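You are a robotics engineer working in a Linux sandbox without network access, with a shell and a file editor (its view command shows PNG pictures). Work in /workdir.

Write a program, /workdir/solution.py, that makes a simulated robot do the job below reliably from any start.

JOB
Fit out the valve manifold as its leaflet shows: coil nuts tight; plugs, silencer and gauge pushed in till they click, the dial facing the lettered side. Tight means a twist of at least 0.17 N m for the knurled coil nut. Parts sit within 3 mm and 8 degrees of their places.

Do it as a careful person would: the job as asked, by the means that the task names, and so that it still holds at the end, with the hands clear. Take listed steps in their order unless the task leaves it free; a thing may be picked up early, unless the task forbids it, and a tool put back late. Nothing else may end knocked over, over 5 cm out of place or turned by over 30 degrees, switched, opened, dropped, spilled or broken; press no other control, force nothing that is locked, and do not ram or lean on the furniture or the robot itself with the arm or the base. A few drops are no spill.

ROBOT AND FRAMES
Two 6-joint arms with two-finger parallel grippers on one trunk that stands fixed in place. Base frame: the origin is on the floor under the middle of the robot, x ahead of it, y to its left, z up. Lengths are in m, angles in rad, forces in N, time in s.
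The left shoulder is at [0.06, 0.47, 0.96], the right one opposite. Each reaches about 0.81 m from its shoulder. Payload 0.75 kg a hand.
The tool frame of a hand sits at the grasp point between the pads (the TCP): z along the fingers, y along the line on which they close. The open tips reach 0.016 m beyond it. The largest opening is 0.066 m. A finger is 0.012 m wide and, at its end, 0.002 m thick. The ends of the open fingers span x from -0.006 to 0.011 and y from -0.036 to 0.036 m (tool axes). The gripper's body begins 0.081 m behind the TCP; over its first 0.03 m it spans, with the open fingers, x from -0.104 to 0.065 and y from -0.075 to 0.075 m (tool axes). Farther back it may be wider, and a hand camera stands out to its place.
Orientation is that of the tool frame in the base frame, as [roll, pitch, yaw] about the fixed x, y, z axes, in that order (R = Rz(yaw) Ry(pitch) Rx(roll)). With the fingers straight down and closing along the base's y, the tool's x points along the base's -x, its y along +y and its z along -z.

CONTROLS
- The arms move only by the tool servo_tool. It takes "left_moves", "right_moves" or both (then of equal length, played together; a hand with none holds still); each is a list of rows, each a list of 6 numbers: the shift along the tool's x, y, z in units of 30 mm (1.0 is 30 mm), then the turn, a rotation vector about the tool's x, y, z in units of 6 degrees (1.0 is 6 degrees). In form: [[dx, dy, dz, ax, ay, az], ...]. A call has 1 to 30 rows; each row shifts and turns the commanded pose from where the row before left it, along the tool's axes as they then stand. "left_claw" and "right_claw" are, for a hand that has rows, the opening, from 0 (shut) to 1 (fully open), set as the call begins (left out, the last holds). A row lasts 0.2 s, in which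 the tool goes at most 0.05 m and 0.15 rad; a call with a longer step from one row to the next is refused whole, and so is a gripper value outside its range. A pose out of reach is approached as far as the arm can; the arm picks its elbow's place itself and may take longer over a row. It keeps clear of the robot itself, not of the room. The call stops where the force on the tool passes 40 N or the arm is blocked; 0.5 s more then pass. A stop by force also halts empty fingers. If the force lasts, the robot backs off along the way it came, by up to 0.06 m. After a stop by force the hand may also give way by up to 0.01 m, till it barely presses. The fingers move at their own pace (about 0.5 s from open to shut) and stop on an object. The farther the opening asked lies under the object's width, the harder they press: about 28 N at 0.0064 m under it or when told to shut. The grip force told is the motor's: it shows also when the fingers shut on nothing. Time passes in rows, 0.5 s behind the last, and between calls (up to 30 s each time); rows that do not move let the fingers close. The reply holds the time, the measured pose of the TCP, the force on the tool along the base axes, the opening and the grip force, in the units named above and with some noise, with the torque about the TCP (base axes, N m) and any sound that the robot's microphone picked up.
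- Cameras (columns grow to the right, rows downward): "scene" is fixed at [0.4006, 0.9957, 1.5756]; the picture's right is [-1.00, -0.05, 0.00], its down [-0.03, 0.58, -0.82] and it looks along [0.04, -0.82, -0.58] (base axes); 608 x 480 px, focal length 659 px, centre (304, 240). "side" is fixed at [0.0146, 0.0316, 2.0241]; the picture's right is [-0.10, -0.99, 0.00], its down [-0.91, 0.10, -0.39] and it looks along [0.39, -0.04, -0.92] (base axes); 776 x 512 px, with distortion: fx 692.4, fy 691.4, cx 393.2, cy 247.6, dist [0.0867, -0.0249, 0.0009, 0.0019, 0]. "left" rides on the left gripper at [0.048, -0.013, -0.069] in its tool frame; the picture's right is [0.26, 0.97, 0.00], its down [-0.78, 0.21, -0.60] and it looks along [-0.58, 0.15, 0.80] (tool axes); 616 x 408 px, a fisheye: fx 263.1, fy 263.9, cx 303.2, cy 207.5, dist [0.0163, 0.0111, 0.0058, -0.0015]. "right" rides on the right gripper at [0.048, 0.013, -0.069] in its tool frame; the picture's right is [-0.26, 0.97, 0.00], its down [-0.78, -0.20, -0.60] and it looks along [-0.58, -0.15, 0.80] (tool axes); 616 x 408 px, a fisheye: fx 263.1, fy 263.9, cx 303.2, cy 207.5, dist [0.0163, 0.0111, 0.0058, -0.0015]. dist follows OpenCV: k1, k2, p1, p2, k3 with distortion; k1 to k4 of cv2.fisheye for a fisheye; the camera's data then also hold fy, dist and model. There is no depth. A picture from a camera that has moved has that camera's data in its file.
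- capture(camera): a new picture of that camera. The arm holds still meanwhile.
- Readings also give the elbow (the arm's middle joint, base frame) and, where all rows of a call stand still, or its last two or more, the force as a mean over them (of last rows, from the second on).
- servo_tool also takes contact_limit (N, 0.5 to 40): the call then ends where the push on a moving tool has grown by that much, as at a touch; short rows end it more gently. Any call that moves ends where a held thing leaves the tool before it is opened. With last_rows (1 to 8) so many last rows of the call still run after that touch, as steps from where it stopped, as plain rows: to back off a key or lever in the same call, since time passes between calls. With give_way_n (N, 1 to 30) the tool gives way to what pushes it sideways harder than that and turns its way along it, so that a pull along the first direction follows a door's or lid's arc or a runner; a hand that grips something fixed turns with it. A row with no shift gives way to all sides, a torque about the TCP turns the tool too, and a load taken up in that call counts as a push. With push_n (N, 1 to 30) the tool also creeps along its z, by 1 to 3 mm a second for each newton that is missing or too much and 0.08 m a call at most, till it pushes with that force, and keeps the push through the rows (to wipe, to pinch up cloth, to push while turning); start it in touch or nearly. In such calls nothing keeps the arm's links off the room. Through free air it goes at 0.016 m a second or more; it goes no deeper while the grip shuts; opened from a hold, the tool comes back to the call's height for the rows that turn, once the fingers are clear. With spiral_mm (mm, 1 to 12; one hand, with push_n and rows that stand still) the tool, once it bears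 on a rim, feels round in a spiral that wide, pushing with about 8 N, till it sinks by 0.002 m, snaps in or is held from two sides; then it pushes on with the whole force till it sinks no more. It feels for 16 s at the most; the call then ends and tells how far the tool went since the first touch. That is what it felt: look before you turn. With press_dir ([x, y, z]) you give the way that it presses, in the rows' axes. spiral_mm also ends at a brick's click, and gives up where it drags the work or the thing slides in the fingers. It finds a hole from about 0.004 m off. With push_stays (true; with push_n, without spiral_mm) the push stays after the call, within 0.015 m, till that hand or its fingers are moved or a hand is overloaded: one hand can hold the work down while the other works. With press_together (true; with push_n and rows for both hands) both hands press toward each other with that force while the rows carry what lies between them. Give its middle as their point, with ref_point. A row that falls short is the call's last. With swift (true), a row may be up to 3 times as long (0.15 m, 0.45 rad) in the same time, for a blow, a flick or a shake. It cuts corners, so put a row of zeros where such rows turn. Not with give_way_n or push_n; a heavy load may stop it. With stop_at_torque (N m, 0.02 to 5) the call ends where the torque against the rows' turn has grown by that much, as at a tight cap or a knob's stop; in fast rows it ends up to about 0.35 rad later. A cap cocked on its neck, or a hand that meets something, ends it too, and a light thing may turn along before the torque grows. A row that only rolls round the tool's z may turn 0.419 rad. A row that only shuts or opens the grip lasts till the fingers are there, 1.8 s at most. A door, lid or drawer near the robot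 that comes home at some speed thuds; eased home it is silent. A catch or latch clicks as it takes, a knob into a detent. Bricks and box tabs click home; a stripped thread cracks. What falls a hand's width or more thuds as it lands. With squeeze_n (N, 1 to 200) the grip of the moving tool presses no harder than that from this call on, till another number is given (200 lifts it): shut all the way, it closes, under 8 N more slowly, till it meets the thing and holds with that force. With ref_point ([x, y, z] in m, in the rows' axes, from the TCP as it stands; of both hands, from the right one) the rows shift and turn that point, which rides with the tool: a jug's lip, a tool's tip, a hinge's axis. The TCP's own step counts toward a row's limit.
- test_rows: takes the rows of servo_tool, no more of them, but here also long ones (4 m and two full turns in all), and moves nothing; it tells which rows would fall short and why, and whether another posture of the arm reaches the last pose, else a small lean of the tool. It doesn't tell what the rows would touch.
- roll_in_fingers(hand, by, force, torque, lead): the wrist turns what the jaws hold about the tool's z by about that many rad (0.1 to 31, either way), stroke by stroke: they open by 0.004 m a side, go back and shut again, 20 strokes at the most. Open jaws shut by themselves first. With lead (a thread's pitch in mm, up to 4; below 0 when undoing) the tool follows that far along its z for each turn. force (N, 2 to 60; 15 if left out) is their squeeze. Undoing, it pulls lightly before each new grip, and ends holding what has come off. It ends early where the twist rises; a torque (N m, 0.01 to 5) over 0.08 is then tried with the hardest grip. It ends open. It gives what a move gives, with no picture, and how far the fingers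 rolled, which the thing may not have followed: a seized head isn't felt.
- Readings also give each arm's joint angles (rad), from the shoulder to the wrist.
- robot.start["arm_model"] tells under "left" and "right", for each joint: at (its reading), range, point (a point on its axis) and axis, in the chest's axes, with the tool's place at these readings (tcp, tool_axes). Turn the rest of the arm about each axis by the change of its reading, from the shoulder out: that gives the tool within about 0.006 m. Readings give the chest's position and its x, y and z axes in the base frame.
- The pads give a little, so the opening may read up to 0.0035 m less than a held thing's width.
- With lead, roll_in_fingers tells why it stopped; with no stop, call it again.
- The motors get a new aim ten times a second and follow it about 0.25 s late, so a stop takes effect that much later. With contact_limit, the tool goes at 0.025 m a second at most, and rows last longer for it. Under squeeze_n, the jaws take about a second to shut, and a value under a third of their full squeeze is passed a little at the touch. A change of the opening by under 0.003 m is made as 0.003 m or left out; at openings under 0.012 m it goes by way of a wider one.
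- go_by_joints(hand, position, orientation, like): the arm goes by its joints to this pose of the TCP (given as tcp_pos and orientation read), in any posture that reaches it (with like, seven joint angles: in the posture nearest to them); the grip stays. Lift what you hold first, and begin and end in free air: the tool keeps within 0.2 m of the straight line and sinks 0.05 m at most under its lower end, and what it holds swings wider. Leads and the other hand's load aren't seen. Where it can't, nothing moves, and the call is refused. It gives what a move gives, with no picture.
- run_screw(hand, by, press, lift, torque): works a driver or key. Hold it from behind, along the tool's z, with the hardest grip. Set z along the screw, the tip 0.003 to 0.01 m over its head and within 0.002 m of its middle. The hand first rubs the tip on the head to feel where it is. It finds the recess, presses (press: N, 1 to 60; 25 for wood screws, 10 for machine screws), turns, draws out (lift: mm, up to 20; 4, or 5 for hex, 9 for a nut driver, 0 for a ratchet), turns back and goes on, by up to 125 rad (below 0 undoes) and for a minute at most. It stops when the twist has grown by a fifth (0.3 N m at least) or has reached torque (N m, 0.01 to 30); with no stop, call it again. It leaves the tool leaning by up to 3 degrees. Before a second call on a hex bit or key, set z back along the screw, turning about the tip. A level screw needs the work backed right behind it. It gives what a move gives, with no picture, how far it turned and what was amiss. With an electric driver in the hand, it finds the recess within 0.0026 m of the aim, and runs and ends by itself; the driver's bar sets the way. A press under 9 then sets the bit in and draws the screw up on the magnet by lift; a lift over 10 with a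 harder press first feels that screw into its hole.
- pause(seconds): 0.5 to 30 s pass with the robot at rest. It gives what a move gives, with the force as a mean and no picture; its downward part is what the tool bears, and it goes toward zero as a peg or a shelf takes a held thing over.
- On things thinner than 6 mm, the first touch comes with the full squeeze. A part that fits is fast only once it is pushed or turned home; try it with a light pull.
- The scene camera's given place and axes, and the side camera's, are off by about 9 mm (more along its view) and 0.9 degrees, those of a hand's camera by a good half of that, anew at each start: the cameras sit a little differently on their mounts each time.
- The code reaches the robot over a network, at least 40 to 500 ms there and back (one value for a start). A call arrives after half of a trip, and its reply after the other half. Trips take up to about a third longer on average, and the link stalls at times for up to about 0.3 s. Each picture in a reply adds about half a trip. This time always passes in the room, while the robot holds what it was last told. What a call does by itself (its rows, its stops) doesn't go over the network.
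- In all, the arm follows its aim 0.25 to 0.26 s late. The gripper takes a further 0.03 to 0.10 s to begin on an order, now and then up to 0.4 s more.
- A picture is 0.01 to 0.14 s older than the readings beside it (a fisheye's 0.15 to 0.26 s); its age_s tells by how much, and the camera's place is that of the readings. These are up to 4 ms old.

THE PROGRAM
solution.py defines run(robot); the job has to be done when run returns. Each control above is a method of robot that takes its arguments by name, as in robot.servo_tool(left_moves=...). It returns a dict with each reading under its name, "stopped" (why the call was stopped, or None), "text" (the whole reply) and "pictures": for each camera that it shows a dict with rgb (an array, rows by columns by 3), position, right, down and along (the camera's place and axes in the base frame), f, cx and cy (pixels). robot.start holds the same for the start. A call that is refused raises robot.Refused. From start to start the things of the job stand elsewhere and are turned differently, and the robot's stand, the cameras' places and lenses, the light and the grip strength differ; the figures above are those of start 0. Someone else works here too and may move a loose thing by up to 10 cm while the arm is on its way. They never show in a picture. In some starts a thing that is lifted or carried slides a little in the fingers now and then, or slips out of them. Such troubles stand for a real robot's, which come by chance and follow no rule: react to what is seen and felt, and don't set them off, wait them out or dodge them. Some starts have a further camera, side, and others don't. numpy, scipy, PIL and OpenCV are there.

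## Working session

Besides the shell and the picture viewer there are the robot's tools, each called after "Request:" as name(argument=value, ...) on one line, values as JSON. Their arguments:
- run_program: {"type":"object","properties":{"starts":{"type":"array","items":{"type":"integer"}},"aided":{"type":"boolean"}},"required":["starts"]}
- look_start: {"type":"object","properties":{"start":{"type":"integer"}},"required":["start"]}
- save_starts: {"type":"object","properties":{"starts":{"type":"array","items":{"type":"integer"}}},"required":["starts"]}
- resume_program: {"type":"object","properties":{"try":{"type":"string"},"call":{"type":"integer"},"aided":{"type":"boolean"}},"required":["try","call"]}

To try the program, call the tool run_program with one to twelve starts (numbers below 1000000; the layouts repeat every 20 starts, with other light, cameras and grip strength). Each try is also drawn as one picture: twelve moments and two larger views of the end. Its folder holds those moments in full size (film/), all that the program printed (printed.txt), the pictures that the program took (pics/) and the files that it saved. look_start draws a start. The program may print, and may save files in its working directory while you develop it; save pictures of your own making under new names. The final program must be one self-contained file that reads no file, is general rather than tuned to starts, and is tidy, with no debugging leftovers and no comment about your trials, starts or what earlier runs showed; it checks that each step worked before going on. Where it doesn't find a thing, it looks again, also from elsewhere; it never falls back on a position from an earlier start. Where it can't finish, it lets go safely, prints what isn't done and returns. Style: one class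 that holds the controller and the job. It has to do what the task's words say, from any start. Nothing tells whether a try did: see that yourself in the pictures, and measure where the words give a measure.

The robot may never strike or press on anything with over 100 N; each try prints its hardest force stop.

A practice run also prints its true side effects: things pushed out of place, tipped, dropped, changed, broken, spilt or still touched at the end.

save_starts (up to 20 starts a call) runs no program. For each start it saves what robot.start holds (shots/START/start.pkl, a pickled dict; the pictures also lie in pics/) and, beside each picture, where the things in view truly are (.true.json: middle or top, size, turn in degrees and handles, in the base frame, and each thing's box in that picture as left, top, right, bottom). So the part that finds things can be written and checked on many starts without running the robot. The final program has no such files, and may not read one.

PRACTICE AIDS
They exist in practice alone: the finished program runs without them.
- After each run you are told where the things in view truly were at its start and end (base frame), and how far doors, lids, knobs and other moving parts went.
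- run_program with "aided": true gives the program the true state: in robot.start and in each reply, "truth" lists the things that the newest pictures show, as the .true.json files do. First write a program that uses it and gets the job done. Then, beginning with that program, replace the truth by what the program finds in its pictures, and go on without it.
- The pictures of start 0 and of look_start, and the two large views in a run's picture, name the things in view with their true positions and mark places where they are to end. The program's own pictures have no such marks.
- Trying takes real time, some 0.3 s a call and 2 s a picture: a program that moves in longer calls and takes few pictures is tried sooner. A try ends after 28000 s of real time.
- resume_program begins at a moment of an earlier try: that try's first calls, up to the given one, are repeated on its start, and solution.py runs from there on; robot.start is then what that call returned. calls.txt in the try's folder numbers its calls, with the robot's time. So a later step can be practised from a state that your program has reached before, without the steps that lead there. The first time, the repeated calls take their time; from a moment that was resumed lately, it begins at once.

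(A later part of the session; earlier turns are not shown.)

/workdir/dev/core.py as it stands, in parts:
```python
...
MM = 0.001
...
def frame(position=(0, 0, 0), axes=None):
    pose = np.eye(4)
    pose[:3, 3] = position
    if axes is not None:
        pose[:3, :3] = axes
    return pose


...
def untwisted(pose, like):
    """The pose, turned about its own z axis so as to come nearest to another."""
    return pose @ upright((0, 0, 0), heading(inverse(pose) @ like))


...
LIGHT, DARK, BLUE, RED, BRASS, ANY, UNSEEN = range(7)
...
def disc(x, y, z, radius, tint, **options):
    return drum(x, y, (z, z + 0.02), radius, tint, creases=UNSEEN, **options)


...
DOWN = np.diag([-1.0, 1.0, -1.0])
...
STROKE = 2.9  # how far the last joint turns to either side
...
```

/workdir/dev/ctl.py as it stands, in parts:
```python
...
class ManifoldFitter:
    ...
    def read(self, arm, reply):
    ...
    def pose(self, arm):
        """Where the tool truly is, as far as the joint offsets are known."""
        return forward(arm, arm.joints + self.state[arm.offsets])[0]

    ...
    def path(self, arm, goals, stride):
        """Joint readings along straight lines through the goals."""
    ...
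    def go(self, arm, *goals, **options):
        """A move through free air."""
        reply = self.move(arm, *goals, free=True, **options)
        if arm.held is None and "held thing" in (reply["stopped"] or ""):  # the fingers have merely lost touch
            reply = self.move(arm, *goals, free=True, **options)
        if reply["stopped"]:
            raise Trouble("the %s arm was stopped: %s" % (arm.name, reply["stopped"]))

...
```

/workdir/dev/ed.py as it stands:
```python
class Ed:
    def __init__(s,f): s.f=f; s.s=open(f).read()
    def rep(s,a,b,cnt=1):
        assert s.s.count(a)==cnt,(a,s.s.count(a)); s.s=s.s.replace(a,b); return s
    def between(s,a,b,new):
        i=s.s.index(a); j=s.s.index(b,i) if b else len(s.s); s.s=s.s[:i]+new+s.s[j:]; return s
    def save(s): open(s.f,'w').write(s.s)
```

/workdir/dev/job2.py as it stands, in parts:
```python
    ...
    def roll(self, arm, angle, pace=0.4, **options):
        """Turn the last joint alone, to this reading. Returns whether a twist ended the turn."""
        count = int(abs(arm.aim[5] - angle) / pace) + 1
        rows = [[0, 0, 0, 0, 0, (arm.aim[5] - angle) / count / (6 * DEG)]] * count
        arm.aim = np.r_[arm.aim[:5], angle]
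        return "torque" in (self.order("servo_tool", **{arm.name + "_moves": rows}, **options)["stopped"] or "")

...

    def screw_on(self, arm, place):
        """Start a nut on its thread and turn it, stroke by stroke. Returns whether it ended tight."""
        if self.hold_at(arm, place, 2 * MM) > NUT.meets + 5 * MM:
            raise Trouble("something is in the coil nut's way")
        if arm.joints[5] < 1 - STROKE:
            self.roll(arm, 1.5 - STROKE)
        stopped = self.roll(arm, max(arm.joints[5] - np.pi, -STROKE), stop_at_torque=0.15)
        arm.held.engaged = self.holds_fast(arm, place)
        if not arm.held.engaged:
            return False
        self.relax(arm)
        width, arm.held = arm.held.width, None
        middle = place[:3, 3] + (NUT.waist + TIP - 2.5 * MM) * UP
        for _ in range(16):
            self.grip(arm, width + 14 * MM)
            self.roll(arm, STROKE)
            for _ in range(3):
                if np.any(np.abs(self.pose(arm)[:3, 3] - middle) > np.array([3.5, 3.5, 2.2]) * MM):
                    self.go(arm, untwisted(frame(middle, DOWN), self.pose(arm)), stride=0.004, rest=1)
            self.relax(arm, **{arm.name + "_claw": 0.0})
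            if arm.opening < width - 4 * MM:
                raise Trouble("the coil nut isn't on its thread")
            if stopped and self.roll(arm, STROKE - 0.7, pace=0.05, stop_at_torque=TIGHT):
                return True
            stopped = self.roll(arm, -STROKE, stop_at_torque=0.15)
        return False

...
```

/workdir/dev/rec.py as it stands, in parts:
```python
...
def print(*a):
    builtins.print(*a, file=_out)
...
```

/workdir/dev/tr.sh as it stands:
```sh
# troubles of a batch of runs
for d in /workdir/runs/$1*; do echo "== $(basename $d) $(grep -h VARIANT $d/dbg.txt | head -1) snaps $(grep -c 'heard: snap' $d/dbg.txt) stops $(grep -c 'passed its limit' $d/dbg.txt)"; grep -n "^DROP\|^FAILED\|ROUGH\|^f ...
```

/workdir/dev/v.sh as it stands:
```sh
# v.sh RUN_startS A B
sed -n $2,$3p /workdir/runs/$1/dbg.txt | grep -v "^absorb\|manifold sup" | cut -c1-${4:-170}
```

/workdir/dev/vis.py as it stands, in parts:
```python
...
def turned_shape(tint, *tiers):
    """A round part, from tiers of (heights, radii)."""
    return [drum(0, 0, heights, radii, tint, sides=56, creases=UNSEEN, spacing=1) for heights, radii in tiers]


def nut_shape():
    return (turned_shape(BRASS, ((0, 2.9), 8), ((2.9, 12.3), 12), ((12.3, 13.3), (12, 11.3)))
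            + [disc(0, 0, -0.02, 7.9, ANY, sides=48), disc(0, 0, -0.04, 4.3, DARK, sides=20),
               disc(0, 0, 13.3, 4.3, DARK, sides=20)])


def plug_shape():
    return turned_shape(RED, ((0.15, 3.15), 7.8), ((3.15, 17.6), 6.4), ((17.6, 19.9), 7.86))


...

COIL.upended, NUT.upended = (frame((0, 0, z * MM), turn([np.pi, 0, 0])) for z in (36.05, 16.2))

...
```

```bash
cd /workdir; python3 - <<'E'
import sys; sys.path.insert(0,'dev')
from ed import Ed
e=Ed('dev/det.py')
e.between("def nut_shape():","def plug_shape","""def nut_shape():
    return (turned_shape(BRASS, ((0, 2.3), 8.4), ((2.3, 4), (10.5, 12)), ((4, 12), 12), ((12, 13.3), (12, 10.6)))
            + [disc(0, 0, -0.02, 8.3, ANY, sides=48), disc(0, 0, -0.04, 4.2, DARK, sides=20),
               disc(0, 0, 13.3, 4.2, DARK, sides=20)])


""") if 'def nut_shape' in e.s else print('not det')
e.save()
e=Ed('dev/vis.py')
if 'def nut_shape' in e.s:
    e.between("def nut_shape():","def plug_shape","""def nut_shape():
    return (turned_shape(BRASS, ((0, 2.3), 8.4), ((2.3, 4), (10.5, 12)), ((4, 12), 12), ((12, 13.3), (12, 10.6)))
            + [disc(0, 0, -0.02, 8.3, ANY, sides=48), disc(0, 0, -0.04, 4.2, DARK, sides=20),
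               disc(0, 0, 13.3, 4.2, DARK, sides=20)])


""").rep("(36.05, 16.2)","(36.05, 15.6)").save()
E
sh dev/v.sh 039_start40 440 500 150;  echo; sh dev/v.sh 039_start1 372 470 150
```

```text
not det
   line [ 1.67 -0.71 30.77]
 #236[511] l servo 4  p [425.7 161.3 865.4] F [ 11 -10  -1] w 22.1 g 33 Tz 0.00 
   at [ 0.89 -0.21 21.86]
fit062 held coil nut sup 0.93 1.0 77 [429.74 158.74 845.28] [  0.32   0.25 -30.52]
   held change [-0.07 -0.02  0.04 -0.07  0.07 -0.  ]
   line [ 1.18 -0.4  21.56]
 #238[514] l servo 3  p [424.1 162.5 859.4] F [ 12 -10  -2] w 22.1 g 33 Tz 0.01 
   at [-0.22  0.61 15.61]
 #239[515] l servo 5  p [424.9 162.  851.6] F [ 2 -1 14] w 22.1 g 33 Tz 0.06 
   at [0.49 0.09 7.84]
 #240[518] l servo 8 stop_at_torque=0.15 p [429.9 159.2 851. ] F [10 -7  3] w 22.1 g 33 Tz -0.03 
 #241[519] l servo 4  p [430.5 158.7 851.1] F [-7  7 -9] w 22.1 g 33 Tz -0.02 
   at [-2.74  1.98  7.35]
 #242[520] l servo 2  p [430.4 158.8 851.1] F [-5  5 -8] w 22.1 g 33 Tz 0.05 
 #243[522] l servo 2 claw=0.58 p [428.6 160.5 851.2] F [ 3 -3  1] w 38.1 g 0 Tz 0.03 
 #244[525] l servo 15  p [428.8 159.2 851.2] F [ 7 -5  2] w 38.1 g 0 Tz 0.06 
 #245[527] l servo 3  p [427.1 159.  842.1] F [13 -9 -3] w 38.1 g 0 Tz 0.08 
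 #246[528] l servo 3  p [427.8 159.1 845.5] F [ 8 -7 -3] w 38.1 g 0 Tz 0.03 
 #247[529] l servo 2 claw=0.00 p [427.9 159.3 845.6] F [ 5 -4  0] w 23.6 g 33 Tz -0.04 
 #248[533] l servo 15 stop_at_torque=0.15 p [429.5 158.8 845.3] F [ 4 -2 -3] w 22.2 g 33 Tz 0.04 
 #249[534] l servo 2 claw=0.58 p [429.4 158.9 845.3] F [ 2 -1 -3] w 38.2 g 0 Tz -0.05 
 #250[538] l servo 15  p [428.  159.4 846.1] F [ 0  0 -1] w 38.2 g 0 Tz 0.05 
 #251[539] l servo 2 claw=0.00 p [428.  159.3 846.1] F [-4  4  0] w 23.8 g 32 Tz 0.08 
 #252[542] l servo 15 stop_at_torque=0.15 p [428.2 159.6 845.6] F [-2  1 -2] w 23.8 g 34 Tz 0.00 
 #253[544] l servo 2 claw=0.58 p [428.2 159.6 845.6] F [ 6 -5  0] w 37.8 g 0 Tz 0.06 
 #254[548] l servo 15  p [428.3 158.8 846.8] F [0 0 0] w 37.8 g 0 Tz 0.08 
 #255[549] l servo 2 claw=0.00 p [428.6 159.  846.9] F [ 6 -5  0] w 22.9 g 33 Tz 0.05 
 #256[552] l servo 15 stop_at_torque=0.15 p [428.  159.9 845.8] F [1 0 0] w 22.2 g 34 Tz 0.06 
 #257[554] l servo 2 claw=0.58 p [428.  159.6 846. ] F [-3  2 -1] w 38.2 g 0 Tz 0.07 
 #258[557] l servo 15  p [429.  158.3 846.6] F [ 4 -3 -2] w 38.2 g 0 Tz 0.01 
 #259[558] l servo 2 claw=0.00 p [428.8 158.1 846.6] F [ 5 -5  1] w 23.1 g 33 Tz 0.02 
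 #260[562] l servo 15 stop_at_torque=0.15 p [430.3 158.7 845.9] F [ 1  0 -2] w 22.1 g 33 Tz 0.04 
 #261[563] l servo 2 claw=0.58 p [428.8 159.  845.9] F [ 1  0 -2] w 38.1 g 0 Tz 0.01 
 #262[567] l servo 15  p [429.5 158.3 846.8] F [ 2 -1 -1] w 38.1 g 0 Tz 0.06 
 #263[568] l servo 2 claw=0.00 p [429.  157.8 846.9] F [-3  4  1] w 23.3 g 33 Tz -0.01 
 #264[572] l servo 15 stop_at_torque=0.15 p [430.2 158.4 846.1] F [ 2 -2 -2] w 22.1 g 33 Tz 0.00 
 #265[574] l servo 2 claw=0.58 p [429.7 158.6 846.2] F [-4  3 -2] w 38.1 g 0 Tz 0.06 
 #266[577] l servo 15  p [429.6 157.8 847.5] F [ 1 -2 -1] w 38.1 g 0 Tz -0.04 
 #267[578] l servo 2 claw=0.00 p [429.2 157.4 847.5] F [-4  4  0] w 23.2 g 33 Tz 0.03 
 #268[583] l servo 15 stop_at_torque=0.15 p [430.7 158.6 846.9] F [ 4 -2 -2] w 22.1 g 33 Tz 0.06 
 #269[584] l servo 2 claw=0.58 p [429.2 158.8 847. ] F [-4  4 -3] w 38.1 g 0 Tz 0.00 
 #270[588] l servo 15  p [429.3 158.  847.7] F [ 1 -1 -2] w 38.1 g 0 Tz -0.01 
 #271[589] l servo 2 claw=0.00 p [429.4 157.6 847.8] F [-4  2  0] w 22.8 g 33 Tz 0.02 
 #272[591] l servo 15 stop_at_torque=0.15 p [416.  158.2 847.3] F [ 0 -1 10] w 12.1 g 32 Tz -0.08 stopped in row 7 (left hand): the torque grew by the
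 #273[593] l servo 2 claw=0.58 p [417.6 157.3 847. ] F [-1  0  1] w 38.1 g 0 Tz 0.02 
 #274[594] l servo 6  p [418.4 140.4 851.6] F [  7 -16  -4] w 37.7 g 0 Tz -0.49 
 #275[597] l servo 7  p [428.3 171.4 842.3] F [ 1 -3  2] w 38.3 g 1 Tz 0.03 
 #276[598] l servo 5  p [430.1 160.9 848. ] F [-2  3  1] w 38.1 g 0 Tz -0.05 
 #277[600] l servo 2 claw=0.00 p [429.6 157.8 848.1] F [ 5 -6  1] w 19.7 g 33 Tz -0.07 
fitting the coil nut 3: the coil nut isn't on its thread
 #278[601] l servo 2 claw=0.54 p [429.8 158.7 848. ] F [ 4 -5 -1] w 35.7 g 0 Tz 0.01 
 #279[602] l servo 5  p [429.6 160.1 893. ] F [-1  1 -7] w 35.7 g 0 Tz -0.03 
fit065 seated coil nut sup 0.86 0.97 132 [424.5  164.48 823.3 ] [-0.21 -0.5   0.81]
SEATED coil nut 3 [-0.02  0.18 -0.75  0.27 -0.3   0.68]
plan True  9.46 [ 0.   -0.    0.02  0.    3.14  0.  ] [0.42 0.16 0.82]
 #281[612] l servo 21 claw=0.58 p [424.6 164.5 872. ] F [ 2 -3  4] w 38.7 g 0 Tz 0.00 

fit055 seated coil nut sup 0.35 0.54 144 [425.53 104.36 834.54] [ 0.71 31.04 -2.72]
SEATED coil nut 2 [ 0.14  2.64 10.51  0.27 31.3   0.04]
 #185[403] l servo 10 claw=1.00 p [386.1 205.2 935.8] F [ 7 -7 -3] w 66.1 g 0 Tz 0.00 
 #187[409] l servo 11 claw=1.00 p [528.5 123.6 816.2] F [ 4 -2  4] w 66.1 g 0 Tz 0.02 
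fit056 coil nut sup 0.8 1.0 182 [558.88 103.91 758.34] [-41.43 174.17  -0.71]
spot coil nut [558.88 103.91 758.34] 178.93 0.8 1.0 182
plan False  198.57 [ 0.    0.   -0.01 -0.   -0.17  0.  ] [0.56 0.1  0.76]
 #189[436] l servo 14 claw=0.58 p [557.1 104.4 793.2] F [ 4 -3  3] w 38.0 g 0 Tz -0.01 
fit057 coil nut sup 0.72 0.99 169 [558.41 103.92 758.62] [ 51.51 171.59  -0.05]
 #191[438] l servo 7  p [556.6 107.1 764. ] F [-4  4  6] w 38.0 g 0 Tz 0.01 
fit058 coil nut sup 0.61 1.0 175 [557.63 104.35 759.88] [ 51.38 171.59  -0.06]
   pick miss [ 0.66  1.73  1.72 -0.4   0.48 -0.31]
   pick miss [ 0.66  1.73  1.72 -0.4   0.48 -0.31]
 #193[441] l servo 4 claw=0.00 p [556.9 106.3 763.7] F [ 8 -7  7] w 23.5 g 33 Tz 0.01 
 #194[443] l servo 5  p [559.2 104.7 814.9] F [13 -8 -4] w 22.3 g 33 Tz -0.02 
 #195[450] l servo 30  p [410.7 302.6 813.5] F [ 3 -2  3] w 22.3 g 33 Tz -0.03 
 #196[451] l servo 2  p [411.5 302.3 788.4] F [ 3 -2  4] w 22.3 g 33 Tz 0.00 
fit059 held coil nut sup 0.58 0.98 135 [405.99 302.3  784.  ] [179.83   0.07  -2.97]
   held change [-3.87 -0.03  0.51 -0.05 -1.99  0.01]
 #198[454] l servo 9  p [417.2 304.4 763.4] F [ 1  0 16] w 22.0 g 33 Tz 0.05 
   at [-0.22  1.25 -0.56]
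 #199[456] l servo 2 claw=0.58 p [418.2 307.  763.3] F [ 0  2 15] w 37.4 g 0 Tz -0.10 
 #200[458] l servo 5  p [419.7 306.2 804.1] F [-1  1 -6] w 38.0 g 0 Tz 0.02 
plan True  4.63 [-0.    0.    0.02  0.    3.14  0.  ] [0.49 0.27 0.75]
 #201[469] l servo 30 claw=0.58 p [485.4 270.1 864.7] F [ 3 -1  4] w 38.0 g 0 Tz -0.01 
 #202[470] l servo 4 claw=0.58 p [485.8 269.6 794.9] F [ 4 -1  4] w 38.0 g 0 Tz 0.08 
fit060 coil nut sup 0.97 0.99 132 [485.96 267.2  746.79] [ -0.13   0.1  -14.57]
 #204[474] l servo 8  p [485.8 266.9 767.1] F [ 3 -1  4] w 38.0 g 0 Tz -0.02 
fit061 coil nut sup 0.98 1.0 126 [486.03 267.06 746.6 ] [  0.01   0.19 -14.56]
   pick miss [ 0.22 -0.24 -0.89  0.38 -0.49  0.42]
   pick miss [ 0.22 -0.24 -0.89  0.38 -0.49  0.42]
 #206[476] l servo 4 claw=0.00 p [485.1 266.6 766. ] F [0 0 4] w 23.5 g 33 Tz -0.06 
 #207[478] l servo 5  p [482.3 267.3 808.3] F [-2  2 -6] w 23.5 g 33 Tz -0.02 
 #208[481] l servo 13  p [425.5 104.8 871.5] F [ 3 -2  4] w 23.5 g 33 Tz 0.06 
fit062 held coil nut sup 0.86 1.0 97 [426.1  104.29 851.46] [  0.93   0.82 -47.59]
   held change [ 0.02  0.09 -0.6  -0.11  0.92 -0.01]
   line [ 0.68  2.21 28.45]
 #210[484] l servo 3  p [425.2 103.7 863.4] F [ 12 -12  -2] w 23.5 g 32 Tz -0.01 
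   at [ 0.53  0.85 20.39]
fit064 held coil nut sup 0.94 1.0 95 [426.03 102.79 843.23] [  0.4    0.08 -48.02]
   held change [ 0.13 -0.04 -0.17 -0.06  0.01 -0.  ]
   line [ 0.57  0.65 20.43]
 #212[486] l servo 2  p [423.5 103.7 858.2] F [ 3 -3  4] w 23.5 g 33 Tz -0.01 
   at [-1.12  0.52 15.25]
 #213[488] l servo 5  p [421.9 102.9 851. ] F [-11   9  11] w 23.5 g 33 Tz 0.02 
   at [-2.83 -0.31  8.03]
 #214[490] l servo 7 stop_at_torque=0.15 p [425.6 102.6 848.7] F [-3  4  7] w 22.3 g 33 Tz 0.08 
 #215[491] l servo 4  p [425.8 102.1 848.9] F [-8  9 -2] w 22.0 g 33 Tz 0.00 
   at [-1.04  0.68  5.99]
 #216[492] l servo 2  p [425.8 102.1 848.8] F [ 2 -1  2] w 22.0 g 32 Tz 0.01 
 #217[494] l servo 2 claw=0.58 p [425.5 102.4 848.7] F [-1  1  0] w 38.0 g 0 Tz -0.04 
 #218[498] l servo 15  p [424.2 103.8 848.2] F [-2  2  2] w 38.0 g 0 Tz -0.04 
 #219[499] l servo 2  p [423.6 104.8 840.1] F [ 11 -11   0] w 38.0 g 0 Tz 0.07 
 #220[500] l servo 3  p [426.8 100.1 844.1] F [-2  1 -6] w 38.0 g 0 Tz -0.02 
 #221[501] l servo 2 claw=0.00 p [426.6  99.7 844.3] F [ 4 -6  2] w 22.9 g 33 Tz 0.01 
 #222[505] l servo 15 stop_at_torque=0.15 p [427.5 101.4 843.1] F [-4  6 -1] w 22.0 g 33 Tz 0.00 
 #223[507] l servo 2 claw=0.58 p [427.5 100.4 843.4] F [-5  5 -2] w 38.0 g 0 Tz -0.01 
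 #224[510] l servo 15  p [427.9  99.6 844.8] F [ 3 -3 -1] w 38.0 g 0 Tz -0.04 
 #225[512] l servo 2 claw=0.00 p [426.8  99.1 844.7] F [-6  5 -1] w 22.6 g 33 Tz -0.02 
 #226[516] l servo 15 stop_at_torque=0.15 p [429.3  99.7 844.1] F [-5  7 -4] w 22.0 g 34 Tz 0.04 
 #227[518] l servo 2 claw=0.58 p [428.7 100.2 844.4] F [-6  6 -2] w 38.0 g 0 Tz -0.04 
 #228[521] l servo 15  p [428.8  99.7 844.8] F [-1  1 -1] w 38.0 g 0 Tz 0.00 
 #229[523] l servo 2 claw=0.00 p [427.7  98.6 845.1] F [-10   9  -1] w 22.6 g 33 Tz 0.00 
 #230[527] l servo 15 stop_at_torque=0.15 p [429.5 100.4 843.9] F [-4  7 -3] w 22.3 g 33 Tz 0.02 
 #231[528] l servo 2 claw=0.58 p [428.9 100.4 844.1] F [-1  0 -1] w 38.3 g 0 Tz -0.04 
 #232[532] l servo 15  p [428.7  99.7 845.1] F [ 0  0 -1] w 38.3 g 0 Tz -0.03 
 #233[534] l servo 2 claw=0.00 p [427.6  98.8 845.3] F [-8  8  0] w 22.0 g 33 Tz -0.04 
 #234[537] l servo 15 stop_at_torque=0.15 p [428.  100.7 844.2] F [-5  5 -1] w 22.0 g 33 Tz 0.00 
 #235[539] l servo 2 claw=0.58 p [427.9 100.2 844.4] F [-3  3 -2] w 38.0 g 0 Tz 0.01 
 #236[542] l servo 15  p [428.4 100.1 845. ] F [-2  1 -1] w 38.0 g 0 Tz 0.00 
 #237[544] l servo 2 claw=0.00 p [427.1  98.9 845. ] F [ 6 -7  0] w 22.6 g 33 Tz 0.01 
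 #238[548] l servo 15 stop_at_torque=0.15 p [427.7 100.8 844.1] F [ 4 -4  0] w 22.0 g 33 Tz 0.01 
 #239[549] l servo 2 claw=0.58 p [427.6 100.3 844.3] F [-2  2 -2] w 38.0 g 0 Tz -0.03 
 #240[553] l servo 15  p [428.3 100.1 844.5] F [ 3 -2 -1] w 38.0 g 0 Tz 0.00 
 #241[554] l servo 2 claw=0.00 p [427.1  99.1 844.5] F [ 1 -2  0] w 23.2 g 33 Tz -0.05 
 #242[558] l servo 15 stop_at_torque=0.15 p [426.2 101.4 843.7] F [-3  1  0] w 22.0 g 33 Tz 0.04 
 #243[559] l servo 2 claw=0.58 p [428.2  99.9 843.7] F [ 5 -5  0] w 38.0 g 0 Tz 0.05 
 #244[562] l servo 15  p [427.7 100.1 844.6] F [-4  4 -1] w 38.0 g 0 Tz -0.04 
 #245[563] l servo 2 claw=0.00 p [426.9  99.4 844.8] F [-4  4  0] w 23.2 g 33 Tz -0.07 
 #246[566] l servo 15 stop_at_torque=0.15 p [415.2  99.1 844.2] F [-3  2  3] w 16.2 g 33 Tz -0.19 stopped in row 6 (left hand): the torque grew by the
 #247[567] l servo 2 claw=0.58 p [416.   97.9 844.2] F [ 4 -5  1] w 38.0 g 0 Tz -0.05 
 #248[569] l servo 5  p [413.1  81.1 849. ] F [  7 -18  -3] w 37.7 g 0 Tz -0.58 
 #249[571] l servo 8  p [417.4  95.4 848.2] F [ 14 -31 -10] w 37.4 g 0 Tz -0.28 
 #250[572] l servo 4  p [433.  113.6 847.9] F [-4 -4  3] w 38.9 g 3 Tz 0.04 
 #251[574] l servo 5  p [430.7 110.  846.1] F [-1  2  4] w 38.0 g 0 Tz -0.03 
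 #252[575] l servo 2 claw=0.00 p [427.1 106.2 846.1] F [ 2 -5  0] w 18.6 g 33 Tz -0.05 
fitting the coil nut 2: the coil nut isn't on its thread
 #253[576] l servo 2 claw=0.52 p [429.3 109.7 845.3] F [ 4 -6  0] w 34.8 g 0 Tz 0.01 
 #254[578] l servo 2  p [428.9 109.1 845.3] F [ 8 -8  1] w 34.8 g 0 Tz 0.00 
 #255[579] l servo 5  p [427.7 110.1 888.8] F [ 0  2 -6] w 34.8 g 0 Tz 0.02 
fit067 seated coil nut sup 0.92 0.96 132 [422.52 114.36 823.3 ] [-0.49  0.27 -2.93]
SEATED coil nut 2 [ 0.18  0.34 -0.37 -0.46  0.42 -2.9 ]
```

```bash
cd /workdir; python3 - <<'E'
import glob,re,numpy as np
rx=re.compile(r' #(\d+)\[\d+\] l servo (\d+) (.*?) ?p \[(.*?)\] F \[(.*?)\] w (\S+) g (\S+) Tz (\S+) ?(.*)')
rows=[]
for d in sorted(glob.glob('runs/03[89]_*')):
    L=open(d+'/dbg.txt').read().split('\n'); prev=None; seq=[]; place=None
    for i,l in enumerate(L):
        m=rx.match(l)
        if m:
            p=np.array(m.group(4).split(),float); w=float(m.group(6))
            if 'torque=0.15' in m.group(3):
                seq.append((p,w,prev,'torque' in m.group(9),float(m.group(8))))
            elif 'torque=0.21' in m.group(3): seq.append((p,w,prev,2*('torque' in m.group(9))-3,float(m.group(8))))
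            prev=p
        if l.startswith('SEATED coil nut') and seq:
            st=[s for s in seq if s[3]==1]
            print(d[5:],l[16:18],'n',len(seq),'w',' '.join('%.1f'%s[1]+{0:'',1:'*',-1:'T',-3:'t'}[int(s[3])] for s in seq),'| jump',*['%.1f'%np.linalg.norm((s[0]-s[2])[:2]) for s in st], '| z',*['%.0f'%s[0][2] for s in (seq[0],seq[1],seq[-1])]) if len(seq)>1 else 0
            seq=[]
E
```

```text
038_start55 1  n 9 w 22.1 23.7 22.2 22.1 22.1 22.1 22.2 22.4* 22.2T | jump 4.1 | z 850 843 843
038_start55 2  n 9 w 22.2 22.2 23.4 23.7 22.1 22.1 23.0 22.2* 22.4T | jump 1.0 | z 847 844 842
038_start55 3  n 9 w 22.1 23.0 23.7 22.1 23.7 23.5 22.1 21.6* 22.2T | jump 6.5 | z 848 841 842
038_start56 1  n 9 w 22.0 23.4 23.1 22.0 22.7 23.1 22.0 22.4* 22.0T | jump 1.9 | z 849 848 847
038_start56 2  n 9 w 22.0 23.1 23.4 22.0 22.0 23.1 23.4 22.4* 22.0T | jump 2.1 | z 851 847 846
038_start56 3  n 9 w 22.0 23.1 23.4 22.0 23.8 22.4 22.0 21.3* 23.8T | jump 6.4 | z 852 846 845
038_start57 1  n 9 w 22.3 23.8 23.0 22.3 23.8 22.4 22.3 22.5* 22.3T | jump 1.5 | z 852 844 845
038_start57 2  n 9 w 22.5 22.3 23.0 23.4 22.3 22.3 23.2 21.1* 22.3T | jump 8.8 | z 851 843 849
038_start57 3  n 9 w 22.3 23.4 23.2 22.3 22.3 22.3 23.8 19.5* 22.3T | jump 7.4 | z 852 844 847
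038_start58 1  n 9 w 22.1 23.8 22.7 22.1 22.1 22.1 23.5 22.4* 23.2T | jump 0.4 | z 852 846 847
038_start58 2  n 9 w 22.1 23.5 23.2 22.1 22.1 22.1 22.1 22.4* 22.1T | jump 6.5 | z 850 843 847
038_start58 3  n 9 w 23.8 22.1 22.1 23.5 22.1 22.1 22.1 22.1* 22.1T | jump 1.8 | z 848 845 845
038_start59 1  n 9 w 22.1 23.1 23.7 22.1 23.7 23.5 22.1 22.2* 22.1T | jump 1.5 | z 852 848 846
038_start59 2  n 9 w 22.2 22.1 22.2 22.2 22.2 23.1 23.1 17.9* 23.1T | jump 9.5 | z 850 846 847
038_start59 3  n 9 w 22.1 22.1 22.1 23.5 22.4 22.1 23.5 23.8* 22.1T | jump 2.3 | z 854 846 846
038_start60 1  n 9 w 22.1 23.1 22.8 22.1 22.1 23.8 22.1 22.4* 22.1T | jump 4.4 | z 851 845 846
038_start60 2  n 9 w 22.1 23.4 23.4 22.1 22.4 22.1 22.1 22.4* 22.1T | jump 0.8 | z 849 843 845
038_start60 3  n 9 w 22.1 22.1 22.4 23.1 22.1 22.1 23.4 22.4* 22.4T | jump 1.7 | z 852 846 845
038_start61 1  n 9 w 22.1 23.7 22.9 22.2 23.8 22.3 22.3 22.1* 22.1T | jump 1.2 | z 850 844 844
038_start61 2  n 9 w 22.2 22.1 23.1 23.2 22.1 23.2 23.1 22.2* 22.2T | jump 1.5 | z 849 844 843
038_start61 3  n 9 w 23.7 22.1 22.2 23.8 22.3 22.2 23.2 22.1* 22.1T | jump 2.5 | z 850 843 844
038_start62 1  n 9 w 22.0 23.2 23.2 22.0 23.6 23.2 22.0 0.0* 22.0T | jump 14.3 | z 850 843 847
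038_start62 2  n 9 w 22.0 22.4 24.0 22.0 22.0 23.6 22.0 22.4* 22.0T | jump 2.6 | z 850 840 843
038_start62 3  n 9 w 23.6 22.4 22.0 24.0 22.4 22.4 24.0 22.8* 23.6T | jump 1.5 | z 850 842 844
038_start63 1  n 9 w 22.2 23.5 23.1 22.1 23.7 22.9 22.2 22.2* 22.1T | jump 1.7 | z 853 843 844
038_start63 2  n 9 w 22.2 23.3 23.1 22.1 22.1 23.7 22.9 0.0* 22.1T | jump 14.2 | z 852 845 847
038_start63 3  n 9 w 22.2 23.7 22.2 22.2 23.8 22.6 22.2 22.4* 22.1T | jump 4.6 | z 849 844 846
038_start64 1  n 9 w 22.2 23.4 22.2 22.2 22.2 22.2 22.2 22.6* 22.2T | jump 2.9 | z 851 843 845
038_start64 2  n 9 w 23.4 22.2 22.2 23.8 22.2 22.2 22.2 19.5* 22.2T | jump 8.5 | z 848 843 846
038_start64 3  n 9 w 22.2 23.0 23.8 22.2 22.2 23.8 23.4 22.2* 22.2T | jump 0.9 | z 850 844 845
038_start65 1  n 9 w 22.2 23.5 23.3 22.1 23.1 23.0 22.1 22.2* 22.1T | jump 2.4 | z 853 844 849
038_start65 2  n 9 w 22.2 22.1 23.2 23.6 22.1 22.2 23.7 23.2* 23.4T | jump 1.6 | z 850 846 847
038_start65 3  n 9 w 23.7 23.7 22.2 22.2 23.7 22.2 22.1 11.1* 22.5T | jump 12.7 | z 853 844 848
038_start66 1  n 9 w 22.3 23.4 22.3 22.0 22.0 23.8 22.7 22.3* 22.3T | jump 3.0 | z 845 842 842
038_start66 2  n 9 w 22.0 23.8 22.3 22.0 22.0 22.0 22.0 17.3* 22.7T | jump 9.5 | z 847 843 845
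038_start66 3  n 9 w 22.3 23.0 23.8 22.0 22.0 22.0 23.8 0.0* 22.0T | jump 15.0 | z 848 842 844
039_start1 1  n 9 w 22.0 22.3 22.0 22.0 22.0 22.0 22.0 18.6* 22.0T | jump 10.3 | z 848 846 846
039_start1 2  n 8 w 22.3 22.0 22.0 22.3 22.0 22.0 22.0 16.2* | jump 11.7 | z 849 843 844
039_start1 2  n 2 w 22.3* 22.3T | jump 3.1 | z 846 846 846
039_start2 1  n 9 w 22.0 23.2 23.6 22.0 23.2 23.9 22.0 22.4* 22.0T | jump 2.7 | z 846 842 844
039_start2 3  n 9 w 22.0 22.8 23.9 22.0 22.0 23.2 23.6 22.4* 22.0T | jump 2.7 | z 849 844 846
039_start23 1  n 12 w 22.2 22.2 22.2 22.2 22.2 18.0* 22.8t 22.5 21.6 22.2 22.2* 22.2T | jump 9.9 0.5 | z 851 844 847
039_start23 2  n 9 w 22.2 23.7 22.8 22.2 23.7 22.2 22.2 22.2* 22.5T | jump 1.6 | z 851 847 847
039_start27 1  n 9 w 22.0 23.4 22.7 22.0 22.0 23.4 23.4 22.0* 22.0T | jump 0.8 | z 854 845 846
039_start27 2  n 9 w 22.0 23.1 23.1 22.0 22.7 23.8 22.0 0.0* 22.0T | jump 14.5 | z 852 845 848
039_start27 3  n 9 w 23.4 22.0 23.8 22.7 22.0 23.4 22.0 22.4* 23.4T | jump 0.7 | z 852 845 846
039_start31 1  n 9 w 22.2 23.7 23.3 22.2 22.2 22.2 22.2 22.6* 22.2T | jump 2.8 | z 852 844 847
039_start31 2  n 9 w 22.2 22.2 22.2 22.2 22.9 23.7 22.2 22.2* 22.2T | jump 1.5 | z 850 847 844
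039_start4 1  n 9 w 22.0 23.2 22.8 22.0 22.0 21.6 22.4 22.4* 22.0T | jump 4.3 | z 849 846 846
039_start4 2  n 9 w 22.0 23.2 23.2 22.0 23.6 22.8 22.0 18.0* 22.0T | jump 9.2 | z 850 848 844
039_start4 3  n 9 w 22.0 23.2 23.2 22.0 22.4 24.0 22.4 22.0* 22.0T | jump 3.5 | z 852 845 847
039_start40 1  n 9 w 22.1 22.1 22.1 23.4 23.6 22.1 23.6 21.7* 22.7T | jump 5.9 | z 849 845 846
039_start40 2  n 9 w 22.2 22.8 22.2 22.1 22.1 22.1 23.6 19.0* 22.2T | jump 9.0 | z 849 843 845
039_start40 3  n 8 w 22.1 22.2 23.8 22.2 22.1 22.1 22.1 12.1* | jump 13.4 | z 851 845 847
039_start40 3  n 2 w 22.3* 22.2T | jump 1.0 | z 844 848 848
039_start58 1  n 9 w 22.1 22.7 23.8 22.1 22.1 22.1 23.8 23.8* 22.1T | jump 1.5 | z 851 844 846
039_start58 2  n 9 w 22.1 22.1 22.1 22.1 23.8 23.5 22.1 22.4* 22.7T | jump 3.3 | z 848 846 844
039_start58 3  n 9 w 23.8 22.1 22.1 23.8 22.4 22.1 22.1 19.6* 20.2T | jump 8.0 | z 851 843 847
039_start6 2  n 9 w 22.4 23.5 23.5 22.1 22.1 22.1 23.5 22.4* 22.1T | jump 1.6 | z 846 846 844
039_start6 3  n 9 w 22.1 23.5 23.0 22.1 23.8 22.4 22.1 22.4* 23.5T | jump 2.8 | z 849 842 844
039_start62 1  n 9 w 22.0 23.2 23.6 22.0 23.2 23.2 22.0 0.0* 22.0T | jump 13.5 | z 848 846 847
039_start62 2  n 9 w 22.0 22.0 22.0 23.6 23.2 22.0 22.0 22.0* 22.0T | jump 2.2 | z 849 842 844
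039_start9 1  n 9 w 22.1 22.1 22.3 22.1 23.3 23.1 22.1 20.6* 23.8T | jump 7.8 | z 852 844 847
039_start9 2  n 9 w 22.1 23.5 23.0 22.1 23.5 23.6 22.1 16.3* 22.1T | jump 10.0 | z 854 844 847
039_start9 3  n 9 w 22.1 22.1 22.3 23.6 22.3 22.1 22.1 22.3* 22.3T | jump 0.9 | z 851 844 847
```

```bash
cd /workdir; python3 - <<'E'
import sys; sys.path.insert(0,'dev')
from ed import Ed
e=Ed('dev/job2.py')
e.rep('''    def screw_on(self, arm, place):''','''    def centre_on(self, arm, point):
        """Bring the open hand, pointing down, to a point."""
        for _ in range(3):
            if np.any(np.abs(self.pose(arm)[:3, 3] - point) > np.array([3.5, 3.5, 2.2]) * MM):
                self.go(arm, untwisted(frame(point, DOWN), self.pose(arm)), stride=0.004, rest=1)

    def screw_on(self, arm, place):''')
e.rep('''            self.roll(arm, STROKE)
            for _ in range(3):
                if np.any(np.abs(self.pose(arm)[:3, 3] - middle) > np.array([3.5, 3.5, 2.2]) * MM):
                    self.go(arm, untwisted(frame(middle, DOWN), self.pose(arm)), stride=0.004, rest=1)
''','''            if stopped:  # a nut that comes tight throws the hand aside
                self.centre_on(arm, middle)
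            self.roll(arm, STROKE)
            self.centre_on(arm, middle)
''').save()
E
sh dev/tr.sh 039_start9 50 | cut -c1-100; sh dev/v.sh 039_start23 197 410 150 | grep -v "servo\|SEATED\|seated\|pick miss\|held change\| at \[\| line \["
```

```text
== 039_start9  snaps 3 stops 0
164:fitting the coil 1: the coil slipped out of the fingers
204:fitting the coil 1: the coil lies the other way up
215:fitting the coil 1: the coil isn't where it was
231:fitting the coil 1: the coil isn't where it was
246:fitting the coil 1: the coil isn't where it was
261:fitting the coil 1: the coil isn't where it was
262:FAILED fitting the coil 1 doesn't succeed
435:DROP coil nut 1 [450. 136. 889.]
438:fitting the coil nut 2: the coil nut slipped out of the fingers
692:DROP plug 2 [401. -35. 875.]
695:fitting the plug in port A: the plug slipped out of the fingers
726:DROP plug 0 [405. -38. 879.]
729:fitting the plug in port A: the plug slipped out of the fingers
755:plan False ROUGH 136.33 [-0.01 -0.   -0.01 -0.09  1.28 -0.06] [ 0.43 -0.02  0.79]
922:DROP silencer 1 [ 475. -191.  888.]
923: #515 heard: thud
925:fitting the silencer in port R: the silencer slipped out of the fingers
990:DROP gauge 0 [ 582. -210.  851.]
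993:fitting the gauge in port P: the gauge slipped out of the fingers
1025:plan False ROUGH 110.55 [ 0.   -0.01  0.03 -1.78 -0.72 -0.17] [ 0.57 -0.09  0.76]
1058:fitting the gauge in port P: the gauge isn't where it was
1149:DROP gauge 2 [401.  10. 897.]
1152:fitting the gauge in port P: the gauge slipped out of the fingers
1178:plan False ROUGH 154.41 [ 0.01 -0.01  0.05  0.14 -2.29 -0.33] [0.48 0.12 0.76]
1186:fitting the gauge in port P: the gauge isn't where it was
1201:fitting the gauge in port P: the gauge lies where the hand can't take it
1202:FAILED fitting the gauge in port P doesn't succeed
DROP coil 0 [570. 136. 819.]
fitting the coil 1: the coil slipped out of the fingers
fit029 coil sup 0.86 0.95 182 [589.7  141.11 761.32] [-74.98  58.51 -59.51]
spot coil [589.7  141.11 761.32] 89.43 0.86 0.95 182
plan False  124.4 [ 0.01 -0.01  0.02 -0.82 -0.82 -1.41] [0.59 0.14 0.76]
fit030 coil sup 0.84 0.51 94 [588.63 141.82 763.56] [-73.96  60.32 -58.01]
fit031 coil sup 0.88 0.57 94 [588.36 141.9  762.55] [-74.82  60.07 -58.11]
fitting the coil 1: the coil slipped out of the fingers
fit032 coil sup 0.89 0.95 182 [598.61 142.05 761.  ] [-74.98  58.66 -59.64]
spot coil [598.61 142.05 761.  ] 89.49 0.89 0.95 182
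plan True  6.42 [0.   0.   0.03 0.   3.14 0.  ] [0.57 0.19 0.75]
fit033 coil sup 0.95 0.95 173 [570.34 193.08 747.24] [ 0.22 -0.17 -8.06]
fit034 coil sup 0.75 0.98 169 [570.6  193.18 747.02] [ 0.02 -0.1  -8.2 ]
fit035 held coil sup 0.8 0.97 168 [426.84  46.91 856.07] [ 0.11 -0.45 -1.07]
fit037 held coil sup 0.81 0.97 168 [425.14  49.88 839.12] [ 0.1   0.05 -1.49]
CHECKPOINT coil1 call 132 clock 7407
plan False  122.2 [ 0.01 -0.01  0.02 -0.82 -0.82 -1.41] [0.6  0.14 0.76]
fit041 coil sup 0.79 0.48 94 [597.87 142.8  764.25] [-74.    60.37 -58.27]
fit042 coil sup 0.81 0.49 94 [597.85 142.69 763.32] [-74.9   60.5  -58.46]
fit043 held coil sup 0.6 0.41 94 [425.78 264.65 788.37] [-80.68 -47.45  47.09]
plan False  98.55 [ 0.01 -0.01  0.02 -1.21 -1.21 -1.21] [0.42 0.27 0.76]
fit044 coil sup 0.93 0.99 153 [424.11 265.78 762.74] [-81.65 -45.88  46.02]
fit045 coil sup 0.92 0.99 152 [424.21 265.98 762.09] [-81.14 -46.04  46.15]
fit046 held coil sup 0.87 0.99 148 [456.85 293.87 790.21] [-81.29 -46.69  46.81]
plan False  97.56 [ 0.01 -0.01  0.02 -1.21 -1.21 -1.21] [0.45 0.29 0.76]
fit047 coil sup 0.26 0.9 158 [457.75 303.9  759.86] [-83.07 -50.78  43.31]
fitting the coil 2: the coil isn't where it was
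fit048 coil sup 0.73 0.95 178 [422.66 317.21 759.72] [61.89 54.04 37.34]
spot coil [422.66 317.21 759.72] 80.36 0.73 0.95 178
plan False  105.39 [ 0.01  0.01  0.02  1.21 -1.21  1.21] [0.42 0.32 0.76]
fit049 coil sup 0.88 0.99 142 [422.43 317.84 759.96] [61.09 54.89 36.62]
fit050 coil sup 0.79 0.98 154 [422.48 318.09 759.39] [61.09 54.74 36.69]
fit051 held coil sup 0.76 0.98 151 [427.8  264.1  790.84] [ 52.97 -91.61 -90.86]
plan False  97.48 [ 0.01  0.01  0.02  1.21 -1.21  1.21] [0.43 0.27 0.76]
fit052 coil sup 0.88 0.97 155 [425.62 265.07 762.64] [ 53.64 -90.31 -91.  ]
fit053 coil sup 0.77 0.98 154 [425.73 264.84 762.53] [ 53.25 -91.03 -90.53]
fit054 held coil sup 0.7 0.98 149 [455.22 294.66 789.91] [ 52.79 -90.56 -90.11]
plan False  96.5 [ 0.01  0.01  0.02  1.21 -1.21  1.21] [0.45 0.3  0.76]
fit055 coil sup 0.86 0.97 155 [453.97 296.14 763.07] [ 53.67 -90.32 -90.95]
fit056 coil sup 0.76 0.99 154 [454.13 296.06 762.43] [ 53.23 -90.83 -90.63]
fit057 held coil sup 0.75 0.99 150 [425.28 264.13 790.57] [ 52.61 -90.9  -90.74]
plan False  97.48 [ 0.01  0.01  0.02  1.21 -1.21  1.21] [0.42 0.27 0.76]
fit058 coil sup 0.79 0.97 165 [424.76 266.44 762.81] [ 53.48 -90.66 -91.15]
fit059 coil sup 0.8 1.0 154 [424.58 266.32 762.14] [ 52.96 -90.98 -90.89]
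fitting the coil 2: the coil slipped out of the fingers
fit060 coil sup 0.32 0.49 150 [717.29 256.33 765.42] [  5.62  41.28 -34.9 ]
spot coil [717.29 256.33 765.42] 40.99 0.32 0.49 150
fit061 coil sup 0.39 0.52 127 [697.44 196.95 769.92] [ -71.59   21.04 -109.77]
spot coil [697.44 196.95 769.92] 62.0 0.39 0.52 127
fit062 coil sup 0.83 0.82 154 [383.57 293.28 763.3 ] [-53.89  86.47 -86.05]
spot coil [383.57 293.28 763.3 ] 89.11 0.83 0.82 154
plan False  104.5 [ 0.01 -0.01  0.02 -1.21  1.21  1.21] [0.38 0.29 0.76]
fit063 coil sup 0.89 0.97 156 [383.62 293.1  762.73] [-54.56  86.86 -86.43]
fit064 coil sup 0.8 1.0 154 [384.03 293.18 761.93] [-55.02  86.9  -86.51]
fit065 held coil sup 0.8 0.67 154 [457.27 273.06 788.4 ] [-68.87 -69.16  69.87]
FAILED fitting the coil 2 doesn't succeed
CHECKPOINT coil2 call 227 clock 7770
plan False  49.87 [ 0.01 -0.01  0.03 -1.7   1.7   0.79] [0.46 0.27 0.76]
```

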